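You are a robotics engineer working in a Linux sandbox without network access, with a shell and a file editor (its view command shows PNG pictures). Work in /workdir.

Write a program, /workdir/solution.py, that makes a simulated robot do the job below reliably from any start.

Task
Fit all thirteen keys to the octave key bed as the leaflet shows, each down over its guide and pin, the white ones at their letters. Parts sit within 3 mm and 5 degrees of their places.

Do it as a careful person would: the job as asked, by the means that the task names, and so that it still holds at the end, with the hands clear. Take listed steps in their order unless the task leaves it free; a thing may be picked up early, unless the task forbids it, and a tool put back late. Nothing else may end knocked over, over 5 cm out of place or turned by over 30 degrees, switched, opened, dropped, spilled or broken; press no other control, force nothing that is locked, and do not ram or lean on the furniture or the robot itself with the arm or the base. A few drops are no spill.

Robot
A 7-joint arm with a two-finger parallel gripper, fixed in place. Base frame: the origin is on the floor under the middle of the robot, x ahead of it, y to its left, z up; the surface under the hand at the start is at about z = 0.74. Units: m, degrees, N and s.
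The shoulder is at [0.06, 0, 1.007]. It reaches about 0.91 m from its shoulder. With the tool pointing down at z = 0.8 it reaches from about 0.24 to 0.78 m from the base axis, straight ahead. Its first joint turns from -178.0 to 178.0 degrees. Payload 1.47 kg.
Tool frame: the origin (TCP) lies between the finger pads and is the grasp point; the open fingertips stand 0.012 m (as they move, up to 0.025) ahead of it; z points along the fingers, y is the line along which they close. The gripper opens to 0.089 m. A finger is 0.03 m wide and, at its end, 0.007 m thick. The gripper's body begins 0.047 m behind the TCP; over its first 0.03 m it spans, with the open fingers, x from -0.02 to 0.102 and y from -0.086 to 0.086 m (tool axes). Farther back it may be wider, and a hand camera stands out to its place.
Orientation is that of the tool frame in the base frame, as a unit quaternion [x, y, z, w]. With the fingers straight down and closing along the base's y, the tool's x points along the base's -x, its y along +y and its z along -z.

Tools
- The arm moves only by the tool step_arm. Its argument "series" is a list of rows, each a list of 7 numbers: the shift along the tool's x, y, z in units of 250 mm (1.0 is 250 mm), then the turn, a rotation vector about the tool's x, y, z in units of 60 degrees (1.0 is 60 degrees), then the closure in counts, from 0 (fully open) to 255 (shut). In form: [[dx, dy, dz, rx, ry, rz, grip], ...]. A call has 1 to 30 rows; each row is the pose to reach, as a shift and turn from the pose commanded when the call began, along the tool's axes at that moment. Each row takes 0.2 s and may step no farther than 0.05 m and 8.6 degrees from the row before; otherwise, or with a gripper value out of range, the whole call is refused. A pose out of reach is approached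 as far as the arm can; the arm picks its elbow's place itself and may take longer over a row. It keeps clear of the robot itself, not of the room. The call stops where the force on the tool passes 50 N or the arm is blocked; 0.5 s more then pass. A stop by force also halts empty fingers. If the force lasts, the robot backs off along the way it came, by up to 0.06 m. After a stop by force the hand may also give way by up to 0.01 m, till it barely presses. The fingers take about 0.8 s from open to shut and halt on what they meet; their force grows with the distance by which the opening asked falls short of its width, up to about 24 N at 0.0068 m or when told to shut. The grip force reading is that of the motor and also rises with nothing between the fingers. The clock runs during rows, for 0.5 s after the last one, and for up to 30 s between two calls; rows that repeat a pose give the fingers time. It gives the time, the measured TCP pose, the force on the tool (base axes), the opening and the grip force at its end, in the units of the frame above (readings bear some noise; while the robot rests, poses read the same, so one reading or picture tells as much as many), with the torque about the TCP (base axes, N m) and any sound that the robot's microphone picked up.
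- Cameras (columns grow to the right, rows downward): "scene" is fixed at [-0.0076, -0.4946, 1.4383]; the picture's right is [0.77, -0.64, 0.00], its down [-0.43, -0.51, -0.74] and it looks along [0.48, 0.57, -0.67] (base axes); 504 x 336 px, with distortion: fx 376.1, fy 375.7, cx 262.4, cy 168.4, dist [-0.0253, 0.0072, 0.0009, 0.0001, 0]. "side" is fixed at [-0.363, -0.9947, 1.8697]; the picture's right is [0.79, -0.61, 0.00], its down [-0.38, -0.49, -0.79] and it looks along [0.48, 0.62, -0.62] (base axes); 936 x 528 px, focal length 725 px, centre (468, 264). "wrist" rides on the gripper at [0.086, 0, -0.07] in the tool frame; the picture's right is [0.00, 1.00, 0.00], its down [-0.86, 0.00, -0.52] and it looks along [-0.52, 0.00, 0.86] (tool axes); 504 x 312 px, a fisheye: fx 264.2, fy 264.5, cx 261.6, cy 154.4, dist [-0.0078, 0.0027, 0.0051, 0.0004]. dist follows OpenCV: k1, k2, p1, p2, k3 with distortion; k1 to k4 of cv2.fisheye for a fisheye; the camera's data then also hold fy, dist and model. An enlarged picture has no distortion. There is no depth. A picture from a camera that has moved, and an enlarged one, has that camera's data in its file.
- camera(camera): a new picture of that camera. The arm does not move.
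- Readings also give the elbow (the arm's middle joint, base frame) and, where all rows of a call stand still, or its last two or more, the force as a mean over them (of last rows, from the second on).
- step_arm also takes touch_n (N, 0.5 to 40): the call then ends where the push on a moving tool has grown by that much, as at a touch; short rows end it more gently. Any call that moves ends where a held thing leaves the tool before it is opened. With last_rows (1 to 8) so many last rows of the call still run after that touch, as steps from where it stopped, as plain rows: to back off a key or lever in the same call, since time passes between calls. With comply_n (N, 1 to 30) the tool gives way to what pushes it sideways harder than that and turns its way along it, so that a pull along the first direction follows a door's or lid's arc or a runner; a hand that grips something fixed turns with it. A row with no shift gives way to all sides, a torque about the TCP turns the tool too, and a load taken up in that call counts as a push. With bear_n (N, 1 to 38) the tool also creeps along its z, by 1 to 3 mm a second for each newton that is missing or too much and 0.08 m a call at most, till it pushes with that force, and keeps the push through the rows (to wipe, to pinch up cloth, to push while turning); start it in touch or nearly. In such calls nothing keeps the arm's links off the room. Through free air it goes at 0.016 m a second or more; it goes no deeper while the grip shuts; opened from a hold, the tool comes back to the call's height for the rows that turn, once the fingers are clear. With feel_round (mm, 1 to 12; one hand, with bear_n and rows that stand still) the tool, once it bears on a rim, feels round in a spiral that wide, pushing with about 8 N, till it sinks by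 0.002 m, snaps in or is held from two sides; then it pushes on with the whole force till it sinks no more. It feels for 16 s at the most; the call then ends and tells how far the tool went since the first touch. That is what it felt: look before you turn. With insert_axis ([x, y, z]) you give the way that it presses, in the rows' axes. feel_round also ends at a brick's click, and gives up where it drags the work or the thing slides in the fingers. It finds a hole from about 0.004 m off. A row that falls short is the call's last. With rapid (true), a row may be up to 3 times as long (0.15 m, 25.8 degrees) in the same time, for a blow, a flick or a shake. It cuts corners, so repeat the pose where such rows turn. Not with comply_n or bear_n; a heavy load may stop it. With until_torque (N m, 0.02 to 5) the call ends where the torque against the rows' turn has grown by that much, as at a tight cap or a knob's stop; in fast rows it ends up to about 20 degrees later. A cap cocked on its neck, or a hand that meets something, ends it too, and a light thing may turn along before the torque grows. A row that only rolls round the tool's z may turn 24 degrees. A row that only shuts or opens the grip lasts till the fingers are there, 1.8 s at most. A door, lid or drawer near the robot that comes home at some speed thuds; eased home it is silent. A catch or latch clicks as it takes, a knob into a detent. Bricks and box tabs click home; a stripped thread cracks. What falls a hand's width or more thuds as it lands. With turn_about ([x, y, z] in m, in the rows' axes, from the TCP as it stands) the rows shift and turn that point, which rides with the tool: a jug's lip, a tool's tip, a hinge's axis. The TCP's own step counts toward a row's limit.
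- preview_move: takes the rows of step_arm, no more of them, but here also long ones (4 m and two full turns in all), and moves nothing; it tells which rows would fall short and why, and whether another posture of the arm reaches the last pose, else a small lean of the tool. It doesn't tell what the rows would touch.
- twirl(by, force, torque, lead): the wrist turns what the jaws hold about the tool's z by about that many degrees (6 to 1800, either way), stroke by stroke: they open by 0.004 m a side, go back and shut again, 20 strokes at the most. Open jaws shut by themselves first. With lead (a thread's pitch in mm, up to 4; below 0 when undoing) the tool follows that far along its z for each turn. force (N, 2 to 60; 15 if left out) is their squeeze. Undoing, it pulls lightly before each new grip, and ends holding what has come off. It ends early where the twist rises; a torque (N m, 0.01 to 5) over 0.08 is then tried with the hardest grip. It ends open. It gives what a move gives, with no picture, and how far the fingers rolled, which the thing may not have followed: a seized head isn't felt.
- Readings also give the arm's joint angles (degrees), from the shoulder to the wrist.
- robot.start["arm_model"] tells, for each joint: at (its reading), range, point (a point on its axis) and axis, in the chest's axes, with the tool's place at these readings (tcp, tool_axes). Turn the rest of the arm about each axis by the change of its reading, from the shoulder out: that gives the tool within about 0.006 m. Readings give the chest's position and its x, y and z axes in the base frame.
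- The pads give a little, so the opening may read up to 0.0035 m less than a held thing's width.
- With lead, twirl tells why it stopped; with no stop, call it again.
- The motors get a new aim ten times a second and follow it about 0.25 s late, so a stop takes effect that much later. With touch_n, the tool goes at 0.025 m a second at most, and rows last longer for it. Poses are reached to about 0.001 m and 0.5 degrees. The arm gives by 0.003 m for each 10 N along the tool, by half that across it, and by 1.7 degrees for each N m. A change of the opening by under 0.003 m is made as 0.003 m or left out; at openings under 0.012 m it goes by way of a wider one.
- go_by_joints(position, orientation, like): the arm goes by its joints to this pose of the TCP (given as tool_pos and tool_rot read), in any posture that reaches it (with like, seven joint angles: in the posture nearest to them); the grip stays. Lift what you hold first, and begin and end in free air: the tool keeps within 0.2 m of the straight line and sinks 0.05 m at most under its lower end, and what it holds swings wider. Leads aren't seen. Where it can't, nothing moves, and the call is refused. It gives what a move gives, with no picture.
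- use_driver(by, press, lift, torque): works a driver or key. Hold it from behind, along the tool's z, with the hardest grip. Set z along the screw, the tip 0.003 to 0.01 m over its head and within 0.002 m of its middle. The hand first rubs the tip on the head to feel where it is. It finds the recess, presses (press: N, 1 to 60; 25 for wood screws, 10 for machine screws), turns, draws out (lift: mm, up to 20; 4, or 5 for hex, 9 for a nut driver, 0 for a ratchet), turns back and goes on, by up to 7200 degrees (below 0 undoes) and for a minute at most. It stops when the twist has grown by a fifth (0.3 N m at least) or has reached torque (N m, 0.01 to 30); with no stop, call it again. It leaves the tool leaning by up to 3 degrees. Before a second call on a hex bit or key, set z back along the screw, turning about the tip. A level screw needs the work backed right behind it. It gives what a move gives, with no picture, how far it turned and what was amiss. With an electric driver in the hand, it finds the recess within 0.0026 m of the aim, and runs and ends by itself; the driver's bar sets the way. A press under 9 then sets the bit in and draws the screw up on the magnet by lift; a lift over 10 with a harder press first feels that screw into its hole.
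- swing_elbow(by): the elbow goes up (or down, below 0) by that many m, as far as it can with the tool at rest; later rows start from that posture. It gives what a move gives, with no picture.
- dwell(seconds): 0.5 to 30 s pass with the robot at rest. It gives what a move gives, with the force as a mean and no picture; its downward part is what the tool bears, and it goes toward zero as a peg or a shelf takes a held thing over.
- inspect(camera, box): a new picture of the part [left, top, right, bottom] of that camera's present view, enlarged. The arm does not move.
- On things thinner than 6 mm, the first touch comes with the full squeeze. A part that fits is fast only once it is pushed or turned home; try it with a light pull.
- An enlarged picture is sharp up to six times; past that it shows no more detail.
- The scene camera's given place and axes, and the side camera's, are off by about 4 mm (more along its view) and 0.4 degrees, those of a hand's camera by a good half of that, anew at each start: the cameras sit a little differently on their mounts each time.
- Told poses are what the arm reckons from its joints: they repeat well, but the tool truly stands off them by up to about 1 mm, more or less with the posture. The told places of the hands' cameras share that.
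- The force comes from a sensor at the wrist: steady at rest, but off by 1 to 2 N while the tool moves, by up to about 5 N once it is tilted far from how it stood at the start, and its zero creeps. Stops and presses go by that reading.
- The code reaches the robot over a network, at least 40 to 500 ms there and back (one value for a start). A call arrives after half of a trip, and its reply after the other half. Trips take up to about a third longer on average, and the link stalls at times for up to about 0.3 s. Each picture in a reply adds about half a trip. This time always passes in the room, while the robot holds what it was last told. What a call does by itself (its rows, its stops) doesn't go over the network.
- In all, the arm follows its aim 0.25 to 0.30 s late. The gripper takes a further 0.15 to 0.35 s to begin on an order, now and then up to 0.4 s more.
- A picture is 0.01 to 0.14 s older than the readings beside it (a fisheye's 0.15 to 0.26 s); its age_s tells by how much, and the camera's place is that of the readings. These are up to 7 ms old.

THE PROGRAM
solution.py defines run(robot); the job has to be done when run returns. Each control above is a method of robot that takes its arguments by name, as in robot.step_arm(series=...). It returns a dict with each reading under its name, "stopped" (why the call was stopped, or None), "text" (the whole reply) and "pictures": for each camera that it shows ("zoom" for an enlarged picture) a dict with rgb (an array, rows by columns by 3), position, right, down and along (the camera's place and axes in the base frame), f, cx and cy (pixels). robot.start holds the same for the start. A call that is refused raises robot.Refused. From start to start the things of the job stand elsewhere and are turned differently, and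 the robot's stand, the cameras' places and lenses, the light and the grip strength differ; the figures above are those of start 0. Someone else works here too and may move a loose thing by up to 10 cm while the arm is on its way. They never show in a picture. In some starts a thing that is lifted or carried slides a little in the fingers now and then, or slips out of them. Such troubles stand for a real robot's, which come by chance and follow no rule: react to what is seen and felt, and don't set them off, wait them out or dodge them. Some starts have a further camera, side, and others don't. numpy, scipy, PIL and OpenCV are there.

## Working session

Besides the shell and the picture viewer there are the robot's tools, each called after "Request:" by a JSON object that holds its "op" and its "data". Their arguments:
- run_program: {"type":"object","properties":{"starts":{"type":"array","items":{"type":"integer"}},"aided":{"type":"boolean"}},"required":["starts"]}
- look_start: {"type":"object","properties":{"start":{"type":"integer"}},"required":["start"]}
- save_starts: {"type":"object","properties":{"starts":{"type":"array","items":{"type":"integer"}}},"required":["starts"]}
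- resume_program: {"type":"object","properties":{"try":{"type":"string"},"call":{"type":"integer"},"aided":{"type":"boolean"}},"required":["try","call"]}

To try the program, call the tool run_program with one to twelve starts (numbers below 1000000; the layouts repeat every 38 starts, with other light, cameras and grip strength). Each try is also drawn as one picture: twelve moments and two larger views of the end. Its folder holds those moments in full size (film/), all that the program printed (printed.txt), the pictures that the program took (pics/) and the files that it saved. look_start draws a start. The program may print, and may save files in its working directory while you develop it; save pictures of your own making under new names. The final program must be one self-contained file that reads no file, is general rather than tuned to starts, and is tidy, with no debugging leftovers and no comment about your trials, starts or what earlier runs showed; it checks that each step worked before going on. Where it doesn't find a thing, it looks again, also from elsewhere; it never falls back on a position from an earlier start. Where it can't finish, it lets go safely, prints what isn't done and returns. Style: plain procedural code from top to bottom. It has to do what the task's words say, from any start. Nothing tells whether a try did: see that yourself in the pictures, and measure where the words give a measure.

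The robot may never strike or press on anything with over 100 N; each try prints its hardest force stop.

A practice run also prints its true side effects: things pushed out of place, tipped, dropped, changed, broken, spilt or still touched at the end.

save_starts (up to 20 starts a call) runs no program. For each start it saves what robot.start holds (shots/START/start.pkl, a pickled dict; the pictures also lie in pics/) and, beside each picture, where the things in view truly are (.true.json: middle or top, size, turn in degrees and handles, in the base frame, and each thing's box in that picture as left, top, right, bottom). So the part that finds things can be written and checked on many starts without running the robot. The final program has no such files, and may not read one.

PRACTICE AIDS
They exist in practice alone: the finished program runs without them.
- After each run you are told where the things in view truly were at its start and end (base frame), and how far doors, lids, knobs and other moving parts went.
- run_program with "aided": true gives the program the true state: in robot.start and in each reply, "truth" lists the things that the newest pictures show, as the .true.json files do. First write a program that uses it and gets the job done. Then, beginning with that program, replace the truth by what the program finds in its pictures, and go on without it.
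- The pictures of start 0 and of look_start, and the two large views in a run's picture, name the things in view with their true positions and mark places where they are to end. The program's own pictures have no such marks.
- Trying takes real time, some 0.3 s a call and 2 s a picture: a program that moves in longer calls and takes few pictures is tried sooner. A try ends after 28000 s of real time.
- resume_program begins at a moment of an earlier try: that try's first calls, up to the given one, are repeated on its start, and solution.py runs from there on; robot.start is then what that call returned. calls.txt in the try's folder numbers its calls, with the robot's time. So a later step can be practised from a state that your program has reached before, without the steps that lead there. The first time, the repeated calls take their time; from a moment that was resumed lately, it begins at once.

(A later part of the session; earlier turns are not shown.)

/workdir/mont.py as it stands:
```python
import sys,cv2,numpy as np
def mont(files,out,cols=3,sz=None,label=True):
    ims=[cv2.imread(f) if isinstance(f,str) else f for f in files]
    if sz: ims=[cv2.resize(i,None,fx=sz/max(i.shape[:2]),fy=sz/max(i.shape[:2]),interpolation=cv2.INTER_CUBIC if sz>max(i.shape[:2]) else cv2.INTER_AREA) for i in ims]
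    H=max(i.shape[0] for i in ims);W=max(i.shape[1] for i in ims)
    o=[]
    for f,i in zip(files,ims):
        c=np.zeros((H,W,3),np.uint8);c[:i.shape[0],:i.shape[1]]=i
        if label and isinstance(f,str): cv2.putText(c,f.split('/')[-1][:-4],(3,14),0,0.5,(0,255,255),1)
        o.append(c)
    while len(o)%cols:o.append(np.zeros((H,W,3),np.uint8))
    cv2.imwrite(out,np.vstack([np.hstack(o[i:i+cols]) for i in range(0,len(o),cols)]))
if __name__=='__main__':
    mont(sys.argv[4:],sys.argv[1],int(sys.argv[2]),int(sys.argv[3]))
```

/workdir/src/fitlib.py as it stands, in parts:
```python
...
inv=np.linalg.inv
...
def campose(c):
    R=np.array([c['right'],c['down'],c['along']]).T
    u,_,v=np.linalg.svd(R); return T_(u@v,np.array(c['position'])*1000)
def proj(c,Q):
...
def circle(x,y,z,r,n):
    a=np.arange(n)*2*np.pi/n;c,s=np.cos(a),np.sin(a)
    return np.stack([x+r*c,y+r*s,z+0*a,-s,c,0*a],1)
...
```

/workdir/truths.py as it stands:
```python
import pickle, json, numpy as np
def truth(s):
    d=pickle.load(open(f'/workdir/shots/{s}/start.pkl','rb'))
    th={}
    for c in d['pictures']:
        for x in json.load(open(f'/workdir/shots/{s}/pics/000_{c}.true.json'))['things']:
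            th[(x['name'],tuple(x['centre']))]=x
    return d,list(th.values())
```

View /workdir/tmp/m.png

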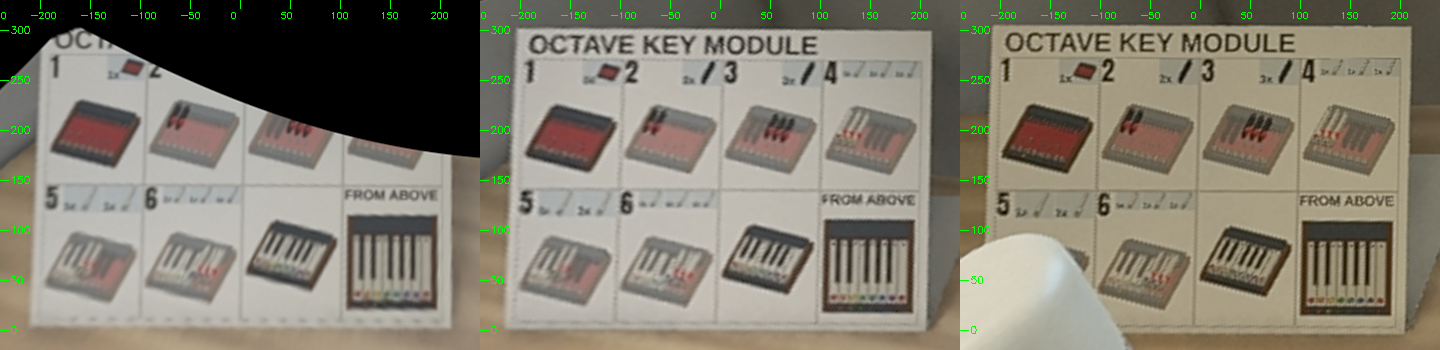

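```bash
cd /workdir
cat > src/p1_models.py <<'E'
"""Fit thirteen keys to the octave key bed, in the order of its leaflet.

Lengths are in mm and angles in degrees; poses are 4 x 4 matrices. Bed and key frames have
x to the player's right, y from the front to the pins and z up from the underside.
"""
import itertools

import cv2
import numpy as np
from numpy.linalg import inv, norm
from scipy.spatial.transform import Rotation

# ---------------------------------------------------------------- measures

PITCH = 165 / 7
WHITE_X = [(i - 3.5) * PITCH for i in range(8)]
SHARP_X = [-73.07, -44.79, -3.37, 23.57, 50.51]
WHITE_NAMES = ["low C", "D", "E", "F", "G", "A", "B", "high C"]
SHARP_NAMES = ["C sharp", "D sharp", "F sharp", "G sharp", "A sharp"]
TAILS = [(-11.3, 2.7), (-7.3, 7.3), (-2.7, 11.3), (-11.3, 1.65),
         (-8.4, 5.0), (-5.0, 8.4), (-1.65, 11.3), (-11.3, 11.3)]
DOT_COLOURS = [(.78, .16, .16), (.93, .50, .16), (.93, .80, .20), (.18, .58, .25),
               (.13, .62, .64), (.16, .28, .75), (.46, .20, .64), (.78, .16, .16)]
KEY_HEIGHT, SHARP_HEIGHT = 19.6, 31.0
FELT_Z, GUIDE_Z, PIN_Z, PIN_Y = 19.8, 34.3, 44.5, 52.03
LEAFLET_LEAN = 62.0

SHOULDER = np.array([60.0, 0.0, 1007.0])
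ARM_SPAN, WRIST_BACK, WRIST_SIDE = 649.0, 246.8, 76.0
FULL_OPENING = 88.8

world = {}


class Trouble(Exception):
    """A step that did not work."""


# ---------------------------------------------------------------- poses and solids

def shift(x=0.0, y=0.0, z=0.0):
    pose = np.eye(4)
    pose[:3, 3] = x, y, z
    return pose


def twist(six):
    pose = shift(*six[:3])
    pose[:3, :3] = Rotation.from_rotvec(six[3:], degrees=True).as_matrix()
    return pose


def untwist(pose):
    return np.r_[pose[:3, 3], Rotation.from_matrix(pose[:3, :3]).as_rotvec(degrees=True)]


def turn(axis, angle):
    return twist(np.r_[0, 0, 0, np.eye(3)["xyz".index(axis)] * angle])


def apply(pose, points):
    return np.asarray(points, float) @ pose[:3, :3].T + pose[:3, 3]


def heading(vector):
    return np.degrees(np.arctan2(vector[1], vector[0]))


def wrap(angle):
    return (angle + 180) % 360 - 180


def on_table(x, y, yaw):
    return shift(x, y, world["table"]) @ turn("z", yaw)


def grid(*axes):
    return np.stack(np.meshgrid(*axes, indexing="ij"), -1).reshape(-1, len(axes)).astype(float)


def spread(limit, step):
    count = int(round(limit / step))
    return np.arange(-count, count + 1) * step


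def box(x0, x1, y0, y1, z0, z1):
    """A convex solid is six planes (a, b, c, d), with a x + b y + c z + d below 0 inside."""
    return np.array([[-1, 0, 0, x0], [1, 0, 0, -x1], [0, -1, 0, y0],
                     [0, 1, 0, -y1], [0, 0, -1, z0], [0, 0, 1, -z1]], float)


def plane(normal, point):
    normal = np.array(normal) / norm(normal)
    return np.r_[normal, -normal @ point]


def placed_at(pose, solids):
    return np.reshape(solids, (-1, 6, 4)) @ inv(pose)


def joined(groups):
    return np.concatenate([np.zeros((0, 6, 4))] + list(groups))


def gap(points, solids):
    """For each point, a lower bound of its distance from the solids."""
    if not len(solids):
        return np.full(len(points), 1e3)
    planes = solids.transpose(1, 0, 2).reshape(-1, 4)
    heights = planes[:, :3] @ points.T + planes[:, 3:]
    return heights.reshape(6, len(solids), -1).max(0).min(0)


def blocked(points, eye, solids, skin=0.2):
    """For each point, whether the line from it to the eye passes through a solid."""
    if not len(solids):
        return np.zeros(len(points), bool)
    planes = solids.transpose(1, 0, 2).reshape(-1, 4)
    here = (planes[:, :3] @ points.T + planes[:, 3:] + skin).reshape(6, len(solids), -1)
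    there = (planes[:, :3] @ eye + planes[:, 3] + skin).reshape(6, len(solids), 1)
    cross = here / (here - there + 1e-9)
    enter = np.where(here > 0, np.where(there > 0, 2.0, cross), 0.0).max(0)
    leave = np.where(there > 0, np.where(here > 0, -1.0, cross), 1.0).min(0)
    return (enter < leave).any(0)


def shell(x0, x1, y0, y1, z0, z1, step):
    """Points on the faces of a box."""
    limits = np.array([[x0, x1], [y0, y1], [z0, z1]], float)
    points = grid(*[np.linspace(a, b, int(np.ceil(abs(b - a) / step)) + 1) for a, b in limits])
    return points[(np.isclose(points, limits[:, 0]) | np.isclose(points, limits[:, 1])).any(1)]


# ---------------------------------------------------------------- models of the things

def segment(start, end):
    """Edge samples are rows of a point and the edge's direction there."""
    start, end = np.array(start, float), np.array(end, float)
    length = norm(end - start)
    if length < 2:
        return np.zeros((0, 6))
    count = int(np.ceil(1.6 * np.sqrt(length)))
    margin = min(0.3, 1.6 / length)
    points = start + np.linspace(margin, 1 - margin, count)[:, None] * (end - start)
    return np.c_[points, np.tile((end - start) / length, (count, 1))]


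def outline(corners, z):
    return np.vstack([segment((*a, z), (*b, z)) for a, b in zip(corners, corners[1:] + corners[:1])])


def rectangle(x0, x1, y0, y1, z):
    return outline([(x0, y0), (x1, y0), (x1, y1), (x0, y1)], z)


def ring(x, y, z, radius, count):
    angles = np.arange(count) * 2 * np.pi / count
    cos, sin = np.cos(angles), np.sin(angles)
    return np.c_[x + radius * cos, y + radius * sin, z + 0 * cos, -sin, cos, 0 * cos]


def white_model(index):
    left, right = TAILS[index]
    top, hole = KEY_HEIGHT, ((left + right) / 2, 66.05)
    corners = [(-11.3, -75), (11.3, -75), (11.3, -27), (right, -27),
               (right, 75), (left, 75), (left, -27), (-11.3, -27)]
    posts = [(-11.3, -75), (11.3, -75), (left, 75), (right, 75)]
    edges = [outline(corners, 0), outline(corners, top), ring(0, -62.1, top, 6.95, 20),
             ring(*hole, top, 2.45, 10), ring(*hole, 0, 2.45, 10), rectangle(-9.3, 9.3, -73, -29, 0)]
    edges += [segment((*p, 0), (*p, top)) for p in posts]
    return {"name": WHITE_NAMES[index], "white": index, "edges": np.vstack(edges), "outer_only": None,
            "solids": np.array([box(-11.3, 11.3, -75, -27, 0, top), box(left, right, -30, 75, 0, top)]),
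            "skin": np.vstack([shell(-11.3, 11.3, -75, -27, 0, top, 12), shell(left, right, -27, 75, 0, top, 12)]),
            "corners": grid((-11.3, 11.3), (-75, 75), (0, top)),
            "hole": np.r_[hole, 0], "pocket": np.array([0, -67.7, 0]), "half_length": 75.0}


def sharp_model():
    low, top = KEY_HEIGHT, SHARP_HEIGHT
    inner = [ring(0, 41.4, low, 2.55, 12), ring(0, 41.4, 0, 2.55, 12),
             segment((-5.75, 50.4, low), (5.75, 50.4, low)), segment((-4.6, 33, top), (4.6, 33, top))]
    outer = [rectangle(-5.75, 5.75, -50.4, 50.4, 0), rectangle(-4.6, 4.6, -45.3, 33, top),
             segment((-5.75, -50.4, low), (5.75, -50.4, low))]
    for side in (-1, 1):
        x = 5.75 * side
        outer += [segment((x, -50.4, low), (x, 33, low)), segment((x, 33, low), (x, 50.4, low)),
                  segment((x, -50.4, 0), (x, -50.4, low)), segment((x, 50.4, 0), (x, 50.4, low)),
                  segment((x, -50.4, low), (4.6 * side, -45.3, top)), segment((x, 33, low), (4.6 * side, 33, top))]
    inner, outer = np.vstack(inner), np.vstack(outer)
    crown = box(0, 0, 0, 33, low - 0.6, top)
    crown[:3] = (plane((-11.4, 0, 1.15), (-5.75, 0, low)), plane((11.4, 0, 1.15), (5.75, 0, low)),
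                 plane((0, -11.4, 5.1), (0, -50.4, low)))
    return {"name": "sharp", "white": None, "edges": np.vstack([inner, outer]),
            "outer_only": np.r_[np.zeros(len(inner), bool), np.ones(len(outer), bool)],
            "solids": np.array([box(-5.75, 5.75, -50.4, 50.4, 0, low), crown]),
            "skin": shell(-5.75, 5.75, -50.4, 50.4, 0, top, 12),
            "corners": grid((-5.75, 5.75), (-50.4, 50.4), (0, top)),
            "hole": np.array([0, 41.4, 0]), "pocket": np.array([0, -43.2, 0]), "half_length": 50.4}


def bed_model():
    edges = [rectangle(-94.8, 94.8, 68.5, 110, 42)]
    solids = [box(-109.6, 109.6, -111.5, 110, 0, FELT_Z), box(-96.5, 96.5, -111.5, -91.4, 0, 24),
              box(-94.8, 94.8, 68.5, 110, 0, 42)]
    edges += [segment((-94, y, 24), (94, y, 24)) for y in (-111.5, -91.4)]
    for x0, x1 in ((-109.6, -96.6), (96.6, 109.6)):
        edges.append(rectangle(x0, x1, -112.2, 110.3, 28.4))
        solids.append(box(x0, x1, -112.2, 110.3, 0, 28.4))
    for x in WHITE_X:
        edges += [ring(x - 5.03, -101.75, 24.05, 4.08, 12),
                  rectangle(x - 8.3, x + 8.3, -85.75, -77.6, GUIDE_Z)[::2]]
        solids.append(box(x - 8.3, x + 8.3, -85.75, -77.6, 0, GUIDE_Z))
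    for x in SHARP_X:
        edges.append(rectangle(x - 2.85, x + 2.85, -36.6, -28.6, GUIDE_Z)[::2])
        solids.append(box(x - 2.85, x + 2.85, -36.6, -28.6, 0, GUIDE_Z))
    edges += [ring(29.93 + 6 * i, 77.16 + 6 * j, 42.05, 1.55, 4) for i in range(0, 10, 3) for j in range(0, 5, 2)]
    return {"edges": np.vstack(edges), "outer_only": None, "solids": np.array(solids),
            "pins": box(-89, 85, PIN_Y - 2, PIN_Y + 2, 0, PIN_Z),
            "corners": grid((-110, 110), (-112, 112), (20, 42))}


def leaflet_model():
    """The leaflet's frame lies in the middle of its foot line, with y towards its back."""
    board = turn("x", LEAFLET_LEAN)
    edges = np.vstack([rectangle(-210, 210, 3, 300, 0), rectangle(107, 196, 18, 112, 0),
                       segment((-203, 142, 0), (203, 142, 0))]
                      + [segment((u, 10, 0), (u, 270, 0)) for u in (-101.5, 0, 101.5)])
    wedge = box(-210, 210, 0, 195, 0, 266)
    wedge[2] = plane(board[:3, 2], (0, 0, 0))
    cells = grid((-152, -51, 51, 152), (62, 190), (0,))
    dark = grid((-16, 16), (-12, 12), (0,))
    light = np.array([(-46, 25, 0), (46, -35, 0), (-20, 58, 0), (20, 58, 0), (-25, -48, 0), (25, -48, 0)])
    return {"edges": np.c_[apply(board, edges[:, :3]), edges[:, 3:] @ board[:3, :3].T],
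            "outer_only": None, "solids": wedge[None],
            "spots": apply(board, (cells[:, None] + np.vstack([dark, light])).reshape(-1, 3))}


WHITES = [white_model(i) for i in range(8)]
SHARP, BED, LEAFLET = sharp_model(), bed_model(), leaflet_model()
SEATS = [{"name": name, "model": SHARP, "pose": shift(x, PIN_Y - SHARP["hole"][1], FELT_Z)}
         for name, x in zip(SHARP_NAMES, SHARP_X)]
SEATS += [{"name": model["name"], "model": model, "pose": shift(x, PIN_Y - model["hole"][1], FELT_Z)}
          for model, x in zip(WHITES, WHITE_X)]


def tip_depth(opening):
    """How far the fingertips stand ahead of the TCP."""
    return float(np.interp(opening, (0, 12, 23, 30, 37, 54, 72, 89), (24.5, 25.2, 25.3, 25.1, 24.5, 22.2, 18.2, 12.3)))


def finger_boxes(opening):
    tip, inner = tip_depth(opening), opening / 2
    half = [(-16, 16, inner, inner + 7, tip - 12, tip), (-16, 16, inner, inner + 13, tip - 38, tip - 11),
            (-14, 14, inner, inner + 20, tip - 54, tip - 36), (-8, 8, inner, inner + 36, tip - 64, tip - 46),
            (-8, 8, inner, inner + 49 - opening / 13, tip - 92, tip - 58)]
    return half + [(x0, x1, -y1, -y0, z0, z1) for x0, x1, y0, y1, z0, z1 in half]


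BODY_POINTS = np.vstack([shell(*limits, 18) for limits in (
    (-27, 27, -52, 52, -90, -42), (-37, 37, -52, 52, -180, -90), (-58, -33, -18, 18, -124, -82),
    (76, 110, -17, 17, -100, -64), (36, 84, -12, 12, -130, -92), (-38, 38, -38, 38, -290, -180))])


def hand_points(opening):
    fingers = [shell(*limits, 5 if limits[5] > -5 else 12) for limits in finger_boxes(opening)]
    return np.vstack(fingers + [BODY_POINTS])


def things(without=None, thin=False):
    """The solids on the table, but for one thing; with thin, the row of pins counts as one."""
    groups = [placed_at(key["pose"], key["model"]["solids"]) for key in world["loose"] if key is not without]
    if world["bed"] is not None:
        groups += [placed_at(world["bed"] @ seat["pose"], seat["model"]["solids"])
                   for seat in world["fitted"] if seat is not without]
        if without is not BED:
            groups.append(placed_at(world["bed"], BED["solids"]))
        if thin:
            groups.append(placed_at(world["bed"], BED["pins"]))
    if world["leaflet"] is not None and without is not LEAFLET:
        groups.append(placed_at(world["leaflet"], LEAFLET["solids"]))
    return joined(groups)


E
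cat > src/p2_vision.py <<'E'
# ---------------------------------------------------------------- pictures

def told_pose(picture):
    left, _, right = np.linalg.svd(np.array([picture["right"], picture["down"], picture["along"]]).T)
    pose = shift(*np.array(picture["position"]) * 1000)
    pose[:3, :3] = left @ right
    return pose


def make_view(picture, on_hand=True):
    """A picture with its camera's pose and the parts of the hand that stand in its way."""
    view = {"lens": picture, "rgb": np.asarray(picture["rgb"], np.float32), "told": told_pose(picture)}
    view["camera"], view["hand"], view["held"], view["slopes"] = view["told"], joined([]), joined([]), {}
    view["log"] = np.log(view["rgb"] + 15)
    view["smooth"] = np.sqrt(cv2.GaussianBlur(view["rgb"], (0, 0), 0.6) + 25)
    if on_hand:
        view["camera"] = view["told"] @ world["eye"]
        view["tool"] = view["told"] @ inv(world["mount"])
        view["hand"] = finger_solids(view["tool"], opening_now())
        if world["held"]:
            view["held"] = placed_at(view["tool"] @ world["held"]["pose"], world["held"]["model"]["solids"])
    return view


def finger_solids(tool, opening):
    return placed_at(tool, [box(*limits) - [0, 0, 0, 1.2] for limits in finger_boxes(opening)])


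def opening_now():
    return world["reading"]["opening"] * 1000


def project(lens, points):
    """Pixels of points given in the camera's frame."""
    x, y, z = points[..., 0], points[..., 1], points[..., 2]
    k = lens.get("dist")
    if lens.get("model") == "fisheye":
        off = np.hypot(x, y) + 1e-9
        angle = np.arctan2(off, z)
        square = angle * angle
        scale = angle * (1 + square * (k[0] + square * (k[1] + square * (k[2] + square * k[3])))) / off
        x, y = x * scale, y * scale
    else:
        x, y = x / np.maximum(z, 1), y / np.maximum(z, 1)
        if k is not None:
            square = np.minimum(x * x + y * y, 2)
            scale = 1 + square * (k[0] + square * (k[1] + square * k[4]))
            x, y = (x * scale + 2 * k[2] * x * y + k[3] * (square + 2 * x * x),
                    y * scale + 2 * k[3] * x * y + k[2] * (square + 2 * y * y))
    return np.stack([lens["f"] * x + lens["cx"], lens.get("fy", lens["f"]) * y + lens["cy"]], -1)


def pixels(view, points):
    return project(view["lens"], apply(inv(view["camera"]), points))


def in_frame(lens, spots, margin=3):
    rows, columns = np.shape(lens["rgb"])[:2]
    return ((spots > margin) & (spots < (columns - 1 - margin, rows - 1 - margin))).all(-1)


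def sample(image, spots, how=cv2.INTER_LINEAR):
    """The image's values at a 2-d array of pixels."""
    spots = spots.astype(np.float32)
    return np.concatenate([cv2.remap(image, part[..., 0], part[..., 1], how, borderMode=cv2.BORDER_REPLICATE)
                           for part in np.array_split(spots, len(spots) // 30000 + 1)])


def colours(view, points):
    return sample(view["rgb"], pixels(view, points)[None])[0]


def top_view(view, centre, half, height, step):
    """The picture laid flat on a level plane: (log colours, where they are valid, the points)."""
    offsets = spread(half, step)
    points = grid(centre[0] + offsets, centre[1] + offsets, (world["table"] + height,))
    spots = pixels(view, points).reshape(len(offsets), len(offsets), 2)
    points = points.reshape(len(offsets), len(offsets), 3)
    coarse = points[::4, ::4]
    hidden = blocked(coarse.reshape(-1, 3), view["camera"][:3, 3], view["hand"], -1).reshape(coarse.shape[:2])
    hidden = hidden.repeat(4, 0).repeat(4, 1)[:len(offsets), :len(offsets)]
    return sample(view["log"], spots), in_frame(view["lens"], spots, 1) & ~hidden, points


# ---------------------------------------------------------------- fitting a model to edges

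def seen_edges(view, model, pose, solids):
    """The model's visible edge samples: points, pixels, unit normals, and pixels per twist of the pose."""
    to_camera = inv(view["camera"]) @ pose
    eye = inv(to_camera)[:3, 3]
    points, along = model["edges"][:, :3], model["edges"][:, 3:]
    keep = in_frame(view["lens"], project(view["lens"], apply(to_camera, points)))
    keep &= ~blocked(points, eye, model["solids"])
    if model["outer_only"] is not None:
        sight = points - eye
        aside = np.cross(sight, along)
        aside *= 0.12 / norm(aside, axis=1, keepdims=True)
        sides = [blocked(points + sight + sign * aside, eye, model["solids"], 0) for sign in (-1, 1)]
        keep &= ~model["outer_only"] | (sides[0] != sides[1])
    keep[keep] = ~blocked(apply(pose, points[keep]), view["camera"][:3, 3], joined([solids, view["hand"]]))
    points, along = points[keep], along[keep]
    spots = project(view["lens"], apply(to_camera, points))
    per_mm = np.stack([project(view["lens"], apply(to_camera, points + 0.01 * axis)) - spots
                       for axis in np.eye(3)], -1) / 0.01
    tangent = (per_mm @ along[:, :, None])[..., 0]
    normal = tangent[:, ::-1] * (-1, 1) / (norm(tangent, axis=1, keepdims=True) + 1e-9)
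    per_degree = np.radians(np.cross(points[:, None], per_mm))
    return points, spots, normal, np.concatenate([per_mm, per_degree], -1)


def slopes(view, blur):
    """The colour structure tensor of the picture, scaled so that a step reads as its height squared."""
    if blur not in view["slopes"]:
        image = cv2.GaussianBlur(view["log"], (0, 0), blur) * (blur + 0.5) * 2.5 / 8
        dx, dy = cv2.Sobel(image, -1, 1, 0), cv2.Sobel(image, -1, 0, 1)
        view["slopes"][blur] = np.stack([(dx * dx).mean(-1), (dx * dy).mean(-1), (dy * dy).mean(-1)], -1)
    return view["slopes"][blur]


def search(view, model, pose, twists, step, solids):
    """Of the poses pose @ twist, spaced about step mm, the one with most edges under it, and its score."""
    _, spots, normal, motion = seen_edges(view, model, pose, solids)
    if len(spots) < 20:
        return pose, 0.0
    scale = np.median(norm(motion[:, :, :3], 2, axis=(1, 2)))
    blur = max(0.75, round(2 * scale * step) / 4)
    moved = spots + (twists @ motion.reshape(-1, 6).T).reshape(len(twists), -1, 2)
    xx, xy, yy = np.moveaxis(sample(slopes(view, blur), moved), -1, 0)
    nx, ny = normal.astype(np.float32).T
    across = np.maximum(xx * nx * nx + 2 * xy * nx * ny + yy * ny * ny, 0)
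    strength = np.maximum(np.sqrt(across) - np.sqrt(np.maximum(xx + yy - across, 0)), 0)
    scores = (strength / (strength + 0.3)).mean(1)
    best = int(np.argmax(scores))
    return pose @ twist(twists[best]), float(scores[best])


def nearest_edges(view, spots, normal, reach):
    """For each sample, how many pixels along its normal the picture's edge lies, and a weight for it."""
    steps = np.arange(-reach - 1, reach + 1.01, 0.25)
    profile = sample(view["smooth"], spots[:, None] + steps[:, None] * normal[:, None], cv2.INTER_CUBIC)
    slope, steps = norm(profile[:, 4:] - profile[:, :-4], axis=-1), steps[2:-2]
    before, here, after = slope[:, :-2], slope[:, 1:-1], slope[:, 2:]
    peaks = here * (here >= before) * (here > after) * np.exp(-0.5 * (steps[1:-1] / reach) ** 2)
    at = np.arange(len(spots)), np.argmax(peaks, 1)
    offset = steps[1:-1][at[1]] + 0.125 * np.clip(
        (before[at] - after[at]) / (before[at] - 2 * here[at] + after[at] - 1e-9), -1, 1)
    return offset, np.clip((here[at] - 0.15) / 0.6, 0, 1) * (peaks[at] > 0)


def refine(view, model, pose, freedom, solids, reaches=(3, 2, 1.5, 1.25)):
    """Draw the pose onto the picture's edges; freedom is how far each part of its twist may be off.

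    Returns the pose, the share of visible samples that lie on an edge, and their number.
    """
    start, stiffness = pose, 1 / np.array(freedom, float) ** 2
    for reach in reaches:
        _, spots, normal, motion = seen_edges(view, model, pose, solids)
        if len(spots) < 20:
            return pose, 0.0, len(spots)
        offset, weight = nearest_edges(view, spots, normal, reach)
        rates = (normal[:, None] @ motion)[:, 0]
        gone, change = untwist(inv(start) @ pose), np.zeros(6)
        for _ in range(4):
            trust = weight / (1 + ((offset - rates @ change) / (0.3 * reach)) ** 2) / 0.6 ** 2
            change = np.linalg.solve(rates.T @ (rates * trust[:, None]) + np.diag(stiffness),
                                     rates.T @ (trust * offset) - stiffness * gone)
        pose = pose @ twist(change)
    support = np.mean((abs(offset - rates @ change) < 0.75) & (weight > 0.15))
    return pose, float(support), len(spots)


def level_twists(across, along, angle, step, radius):
    """Twists in a thing's own x-y plane; one turn step moves a point at that radius by one step."""
    flat = grid(spread(across, step), spread(along, step), spread(angle, np.degrees(step / radius)))
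    return np.c_[flat[:, :2], np.zeros((len(flat), 3)), flat[:, 2]]


ON_TABLE = (10, 10, 0.5, 0.1, 0.1, 5)


# ---------------------------------------------------------------- finding the bed, the leaflet and the wall

def rotated(image, angle):
    middle = (len(image) - 1) / 2
    matrix = cv2.getRotationMatrix2D((middle, middle), -angle, 1)
    return cv2.warpAffine(image, matrix, image.shape[::-1], borderMode=cv2.BORDER_REPLICATE)


def rolled(image, rows, columns):
    return np.roll(image, (-rows, -columns), (0, 1))


def felt_place(view):
    """The middle of the largest patch of red felt in the picture, or None."""
    image, valid, points = top_view(view, (350, 100), 900, FELT_Z, 4)
    redness = image[..., 0] - image[..., 1] - np.maximum(image[..., 1] - image[..., 2], 0)
    red = cv2.morphologyEx(np.uint8(valid & (redness > 0.42)), cv2.MORPH_OPEN, np.ones((5, 5)))
    count, labels, stats, _ = cv2.connectedComponentsWithStats(red)
    patches = [(stats[i, cv2.CC_STAT_AREA] * 16, points[labels == i].mean(0)) for i in range(1, count)]
    patches = [(area, middle) for area, middle in patches
               if 5000 < area < 45000 and 150 < norm(middle[:2] - SHOULDER[:2]) < 760]
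    return max(patches, key=lambda patch: patch[0])[1] if patches else None


def find_bed(view, near, within):
    """The bed's pose, from its dark square rim on the lighter table, or None."""
    image, valid, points = top_view(view, near, within + 190, 28, 2.5)
    light = image[..., 1].copy()
    light[~valid] = np.median(light[valid]) if valid.any() else 0
    guesses = []
    for angle in range(0, 90, 3):
        turned = rotated(light, -angle)
        rows, columns = cv2.blur(turned, (70, 3)), cv2.blur(turned, (3, 70))
        sides = [rolled(rows, 48 * s, 0) - rolled(rows, 42 * s, 0) for s in (-1, 1)]
        sides += [rolled(columns, 0, 48 * s) - rolled(columns, 0, 42 * s) for s in (-1, 1)]
        score = rotated(np.clip(sides, -0.3, 0.5).sum(0), angle)
        score[norm(points[..., :2] - near[:2], axis=-1) > within] = -9
        at = np.unravel_index(np.argmax(score), score.shape)
        guesses.append((score[at], angle, points[at]))
    _, angle, middle = max(guesses, key=lambda guess: guess[0])
    fits = [fit_bed(view, on_table(*middle[:2], angle + quarter), 8) for quarter in (0, 90, 180, 270)]
    pose, support = max(fits, key=lambda fit: fit[1])
    return pose if support > 0.55 else None


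def fit_bed(view, pose, within):
    solids = joined([view["held"]] + [placed_at(pose @ seat["pose"], seat["model"]["solids"])
                                      for seat in world["fitted"]])
    if within > 3:
        pose, _ = search(view, BED, pose, level_twists(within, within, 3, 1.6, 110), 1.6, solids)
    pose, _ = search(view, BED, pose, level_twists(2, 2, 0.8, 0.5, 110), 0.5, solids)
    freedom = (5, 5, world["doubt"], 0.12, 0.12, 2)
    reaches = (4, 3, 2, 1.5, 1.25) if world["doubt"] > 1 else (2, 1.5, 1.25)
    pose, support, count = refine(view, BED, pose, freedom, solids, reaches)
    return pose, support * (count > 80)


def table_frame():
    """A frame at the bed whose x points across the table, away from the robot."""
    bed = world["bed"]
    yaw = heading(bed[:, 0])
    return on_table(*bed[:2, 3], yaw + 90 * round((heading(bed[:3, 3] - SHOULDER) - yaw) / 90))


def find_leaflet(views, close_views):
    """The leaflet's pose, from its two rows of four dark pictures on white, or None."""
    frame = table_frame()
    places = grid(np.arange(110, 420, 10), spread(260, 10), (0,))
    best = (0.0, None)
    for angle in spread(33, 3):
        spots = apply(turn("z", angle - 90), LEAFLET["spots"])
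        total, count = np.zeros((len(places), 8)), np.zeros((len(places), 8))
        for view in views:
            at = pixels(view, apply(frame, places[:, None] + spots))
            light = sample(cv2.GaussianBlur(view["log"][..., 1:].mean(-1), (0, 0), 1.2), at).reshape(-1, 8, 10)
            seen = in_frame(view["lens"], at).reshape(-1, 8, 10).all(-1)
            contrast = np.sort(light[..., 4:], -1)[..., 1] - light[..., :4].mean(-1)
            total += seen * np.clip(contrast, -0.3, 0.3)
            count += seen
        score = (total / np.maximum(count, 1)).sum(1)
        if score.max() > best[0]:
            best = score.max(), frame @ shift(*places[np.argmax(score)]) @ turn("z", angle - 90)
    score, pose = best
    log("leaflet score", score)  #DBG
    if score < 0.8:
        return None
    for view in views + close_views:
        fitted, _ = search(view, LEAFLET, pose, level_twists(9, 9, 3, 1.5, 200), 1.5, joined([]))
        fitted, support, count = refine(view, LEAFLET, fitted, (5, 5, 0.5, 0.1, 0.1, 1), joined([]))
        log("leaflet fit", support, count, untwist(inv(pose) @ fitted))  #DBG
        if support > 0.6 and count > 90:
            pose = fitted
    return pose


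def find_wall(views):
    """The wall along the table's left side, where the wood's warm colour ends, as a solid, or None."""
    frame = table_frame()
    along, offsets = np.arange(-150, 260, 8), np.arange(100, 640, 2)
    best = (0.0, None)
    for angle in spread(21, 0.75):
        line = frame @ turn("z", angle)
        points = apply(line, grid(offsets, along, (0,))[:, [1, 0, 2]])
        total, count = np.zeros(len(offsets)), np.zeros(len(offsets))
        for view in views:
            spots = pixels(view, points).reshape(len(offsets), len(along), 2)
            colour, seen = sample(view["log"], spots), in_frame(view["lens"], spots)
            warmth = cv2.blur(colour[..., 0] - colour[..., 2], (1, 3))
            drop = np.minimum(rolled(warmth, -2, 0), rolled(warmth, -12, 0)) - np.maximum(
                rolled(warmth, 2, 0), rolled(warmth, 25, 0))
            seen &= rolled(seen, -12, 0) & rolled(seen, 25, 0)
            total += (np.tanh(drop / 0.4) * seen).sum(1)
            count += seen.sum(1)
        score = (total / np.maximum(count, len(along)))[12:-25]
        if score.max() > best[0]:
            best = score.max(), line @ shift(0, offsets[12 + np.argmax(score)])
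    log("wall score", best[0])  #DBG
    return placed_at(best[1], box(-2000, 2000, 0, 500, -800, 2000)) if best[0] > 0.2 else None


# ---------------------------------------------------------------- finding keys

def bar_guesses(view):
    """Long light and dark bars on the table: (is light, x, y, heading of the bar)."""
    camera = view["camera"]
    height = camera[2, 3] - world["table"]
    lens = view["lens"]
    ray = camera[:3, :3] @ ((lens["rgb"].shape[1] / 2 - lens["cx"]) / lens["f"],
                            (lens["rgb"].shape[0] / 2 - lens["cy"]) / lens["f"], 1)
    centre = camera[:3, 3] - ray * height / min(ray[2], -0.3)
    image, valid, points = top_view(view, centre, min(0.95 * height, 420), 18, 2)
    found = []
    for light, channel, third in ((True, image[..., 2], 21), (False, -image[..., 0], 13)):
        channel = np.where(valid, channel, np.median(channel[valid])).astype(np.float32)
        scores = []
        for angle in range(0, 180, 4):
            strip = cv2.blur(rotated(channel, -angle), (3, third))
            flanks = [np.min([rolled(strip, 0, s * k) for k in (7, 9, 11)], 0) for s in (-1, 1)]
            ridge = strip - np.maximum(*flanks)
            parts = [rolled(ridge, k * third, 0) for k in (-1, 0, 1)]
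            ends = strip - np.maximum(rolled(strip, 2 * third + 6, 0), rolled(strip, -2 * third - 6, 0))
            scores.append(rotated(np.min(parts, 0) + 0.2 * np.mean(parts, 0) + 0.2 * np.clip(ends, -1, 1), angle))
        score, angles = np.max(scores, 0) * valid, np.argmax(scores, 0) * 4
        for _ in range(14):
            at = np.unravel_index(np.argmax(score), score.shape)
            if score[at] < 0.22:
                break
            found.append((light, *points[at][:2], angles[at]))
            local = apply(inv(on_table(*points[at][:2], angles[at])), points)
            score[(abs(local[..., 0]) < 3.2 * third) & (abs(local[..., 1]) < 15)] = 0
    return found


def dot_colour(view, pose):
    """The colour of a white key's dot, relative to the white beside it."""
    dot = colours(view, apply(pose, grid((-3, 0, 3), (-65, -62, -59), (KEY_HEIGHT,))))
    white = colours(view, apply(pose, grid((-8.3, 8.3), (-71.5, -69.5, -54, -52), (KEY_HEIGHT,))))
    return np.median(dot, 0) / np.maximum(np.median(white, 0), 1)


def dot_misfits(view, pose):
    colour = dot_colour(view, pose)
    units = np.array(DOT_COLOURS) / norm(DOT_COLOURS, axis=1, keepdims=True)
    return norm(units - colour / (norm(colour) + 1e-9), axis=1)


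def looks_right(view, model, pose):
    """Whether the colours at a fitted key are those of that key."""
    if model is SHARP:
        inside = colours(view, apply(pose, grid((0,), spread(36, 6), (15,))))
        around = colours(view, apply(pose, np.vstack([grid((-24, 24), spread(36, 9), (15,)),
                                                      grid((0,), (-70, 70), (15,))])))
        return np.median(inside[:, 0]) < 0.85 * np.median(around[:, 0])
    misfits = dot_misfits(view, pose)
    return misfits[model["white"]] < min(misfits.min() + 1e-6, 0.25)


def fit_key(view, model, pose, within, solids):
    """Fit a key that stands on the table near that pose: (pose, score)."""
    if within > 4:
        pose, _ = search(view, model, pose, level_twists(min(within, 9), within, 5, 1.8, 60), 1.8, solids)
    pose, _ = search(view, model, pose, level_twists(2.4, 2.4, 1.8, 0.6, 60), 0.6, solids)
    pose, support, count = refine(view, model, pose, ON_TABLE, solids, (2, 1.5, 1.25))
    ends = apply(pose, [(0, s * model["half_length"], 15) for s in (-1, 1)])
    whole = in_frame(view["lens"], pixels(view, ends)).all() and not blocked(
        ends, view["camera"][:3, 3], view["hand"]).any()
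    return pose, support * whole * looks_right(view, model, pose)


def keys_in(view):
    """The keys that stand upright on the table in this picture."""
    fixed = joined([placed_at(world[name], model["solids"])
                    for name, model in (("bed", BED), ("leaflet", LEAFLET)) if world[name] is not None])
    found = []
    for light, x, y, angle in bar_guesses(view):
        middle = np.array([[x, y, world["table"] + 18]])
        if gap(middle, fixed)[0] < 2 or blocked(middle, view["camera"][:3, 3], fixed)[0]:
            continue
        fits = []
        for yaw in (angle - 90, angle + 90):
            pose, models = on_table(x, y, yaw), [SHARP]
            if light:
                rough = [search(view, WHITES[i], pose @ shift(-WHITES[i]["hole"][0]),
                                level_twists(4, 16, 4, 2, 60), 2, fixed) for i in (0, 1, 2, 7)]
                pose = max(rough, key=lambda fit: fit[1])[0]
                misfits = dot_misfits(view, pose)
                models = [model for model, misfit in zip(WHITES, misfits) if misfit < min(misfits.min() + 0.04, 0.3)]
            fits += [(model, *fit_key(view, model, pose, 5 if light else 14, fixed)) for model in models]
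        log("bar", light, x, y, angle, [(f[0]["name"], round(f[2], 2)) for f in fits], level=2)  #DBG
        if fits:
            model, pose, score = max(fits, key=lambda fit: fit[2])
            if score > 0.6:
                found.append({"model": model, "pose": pose, "score": score})
    return found


E
cat > src/dbg.py <<'E'
import os, pickle, time
_LOG = {"f": None, "level": 1, "n": 0, "t0": time.time(), "echo": False}
np.set_printoptions(precision=2, suppress=True, linewidth=200)
def log(*a, level=1):
    if level > _LOG["level"]: return
    s = " ".join(f"{x:.2f}" if isinstance(x, (float, np.floating)) else str(x) for x in a)
    if _LOG["echo"]: print(s); return
    if _LOG["f"] is None: _LOG["f"] = open("log.txt", "w")
    r = world.get("reading") or {}
    _LOG["f"].write(f"[{r.get('t')}|{world.get('calls')}] {s}\n"); _LOG["f"].flush()
def overlay(view, items, sc=1.5):
    im = cv2.resize(np.uint8(255*(view["rgb"][:, :, ::-1]/255)**.8), None, fx=sc, fy=sc, interpolation=cv2.INTER_CUBIC)
    for model, pose, solids in items:
        _, spots, normal, _ = seen_edges(view, model, pose, solids)
        if not len(spots): continue
        off, w = nearest_edges(view, spots, normal, 1.25)
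        for p, ok in zip((spots + .5) * sc - .5, (abs(off) < .75) & (w > .15)):
            cv2.circle(im, (int(p[0] * 16), int(p[1] * 16)), 14, (0, 255, 0) if ok else (255, 0, 255), -1, cv2.LINE_AA, 4)
    return im
def keep(name, view, items=()):
    _LOG["n"] += 1
    os.makedirs("dbg", exist_ok=True)
    base = f"dbg/{_LOG['n']:03d}_{name.replace(' ', '_')}"
    cv2.imwrite(base + ".jpg", overlay(view, items))
    slim = {k: v for k, v in view.items() if k not in ("rgb", "log", "smooth", "slopes")}
    state = {k: world.get(k) for k in ("bed", "leaflet", "wall", "eye", "mount", "table", "doubt")}
    state["fitted"] = [s["name"] for s in world["fitted"]]
    state["loose"] = [(k["model"]["name"], k["pose"]) for k in world["loose"]]
    state["held"] = world["held"] and (world["held"]["model"]["name"], world["held"]["pose"])
    state["reading"] = {k: v for k, v in world["reading"].items() if k != "pictures"}
    pickle.dump((slim, [(m.get("name", "bed"), p, s) for m, p, s in items], state), open(base + ".pkl", "wb"))
    log("kept", base)
E
cat > build.py <<'E'
import sys,glob,re
def build(dev=True,parts=None):
    t=''.join(open(f).read() for f in sorted(glob.glob('/workdir/src/p[0-9]_*.py')) if parts is None or int(f.split('/')[-1][1]) in parts)
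    if dev: return t+'\n\n'+open('/workdir/src/dbg.py').read()
    return ''.join(l for l in t.splitlines(True) if not l.rstrip().endswith('#DBG')).rstrip()+'\n'
def load(parts=None):
    import types
    m=types.ModuleType('sol');src=build(True,parts);open('/tmp/sol_dev.py','w').write(src);exec(compile(src,'/tmp/sol_dev.py','exec'),m.__dict__);m._LOG['echo']=True;return m
if __name__=='__main__':
    t=build(len(sys.argv)<2);compile(t,'solution.py','exec');open('/workdir/solution.py','w').write(t);print(len(t.splitlines()),'lines')
E
cat > /tmp/t.py <<'E'
import sys,time; sys.path.insert(0,'/workdir')
from build import load
m=load();globals().update({k:v for k,v in m.__dict__.items() if not k.startswith('__')})
from truths import truth
from mont import mont
def reset(): world.update(table=740.,bed=None,leaflet=None,loose=[],fitted=[],held=None,eye=np.eye(4),doubt=5.,reading={'opening':.0888})
reset()
bad=[]
for s in range(38):
    d,th=truth(s);b=np.array([x for x in th if 'bed' in x['name']][0]['centre'])*1000
    p=felt_place(make_view(d['pictures']['scene'],False))
    bad.append(None if p is None else int(norm(p[:2]-b[:2])))
print(bad)
for s in (5,22,31,35):
    reset();d,th=truth(s)
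    L={l['name']:l for l in pickle.load(open(f'runs/008_start{s}/log.pkl','rb'))}
    Ms=[inv(shift(*l['tool'][:3,3]*999)@l['tool'])@told_pose(l['pic']) for k,l in L.items() if 'over' in k];world['mount']=Ms[0]
    print(s,np.round([untwist(M) for M in Ms],2).mean(0),np.std([untwist(M) for M in Ms],0))
    if s==5: world['eye']=twist([0.64,-2.1,-5.27,-0.07,0.03,0.08])
    V={k:make_view(l['pic']) for k,l in L.items() if 'hand' not in k}
    t=time.time();p=felt_place(V['over0']);world['bed']=find_bed(V['survey0'],p,90)
    b=[x for x in th if 'bed' in x['name']][0];print('bed',untwist(world['bed']),b['centre'],b['yaw'],time.time()-t)
    t=time.time();world['leaflet']=find_leaflet([V['over2'],V['over3']],[V['survey2'],V['survey3']]);print(untwist(world['leaflet']@shift(0,96.5)),time.time()-t)
    t=time.time();w=find_wall([V['over3'],V['over4']]);print(w[0,2],time.time()-t)
    for i in range(5):
        t=time.time();ks=keys_in(V[f'survey{i}']);o=[]
        for k in ks:
            x=min((x for x in th if x['name'].endswith(' key')),key=lambda x:norm(np.array(x['centre'][:2])*1000-k['pose'][:2,3]))
            ok=x['name'].startswith(k['model']['name'].lower()+' ')
            o.append(f"{k['model']['name']}{'' if ok else '!!'} {k['score']:.2f} {norm(np.array(x['centre'][:2])*1000-k['pose'][:2,3]):.0f} {wrap(heading(k['pose'][:,0])-x['yaw']):.0f}")
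        print(i,f'{time.time()-t:.1f}s',' | '.join(o))
E
python3 /tmp/t.py
```

```text
[4, 9, 14, 7, 18, 8, 5, 11, 2, 21, 13, 18, 8, 2, 7, 7, 6, 5, 3, 1, 23, 16, 19, 20, 14, 9, 8, 16, 13, 10, 9, 4, 11, 18, 12, 7, 8, 12]
5 [ 85.67   0.09 -69.55 -24.45 -24.39  87.75] [0.3  0.29 0.13 0.04 0.08 0.02]Traceback (most recent call last):
  File "/tmp/t.py", line 22, in <module>
    b=[x for x in th if 'bed' in x['name']][0];print('bed',untwist(world['bed']),b['centre'],b['yaw'],time.time()-t)
                                                           ~~~~~~~^^^^^^^^^^^^^^
  File "/tmp/sol_dev.py", line 54, in untwist
    return np.r_[pose[:3, 3], Rotation.from_matrix(pose[:3, :3]).as_rotvec(degrees=True)]
                 ~~~~^^^^^^^
TypeError: 'NoneType' object is not subscriptable
```

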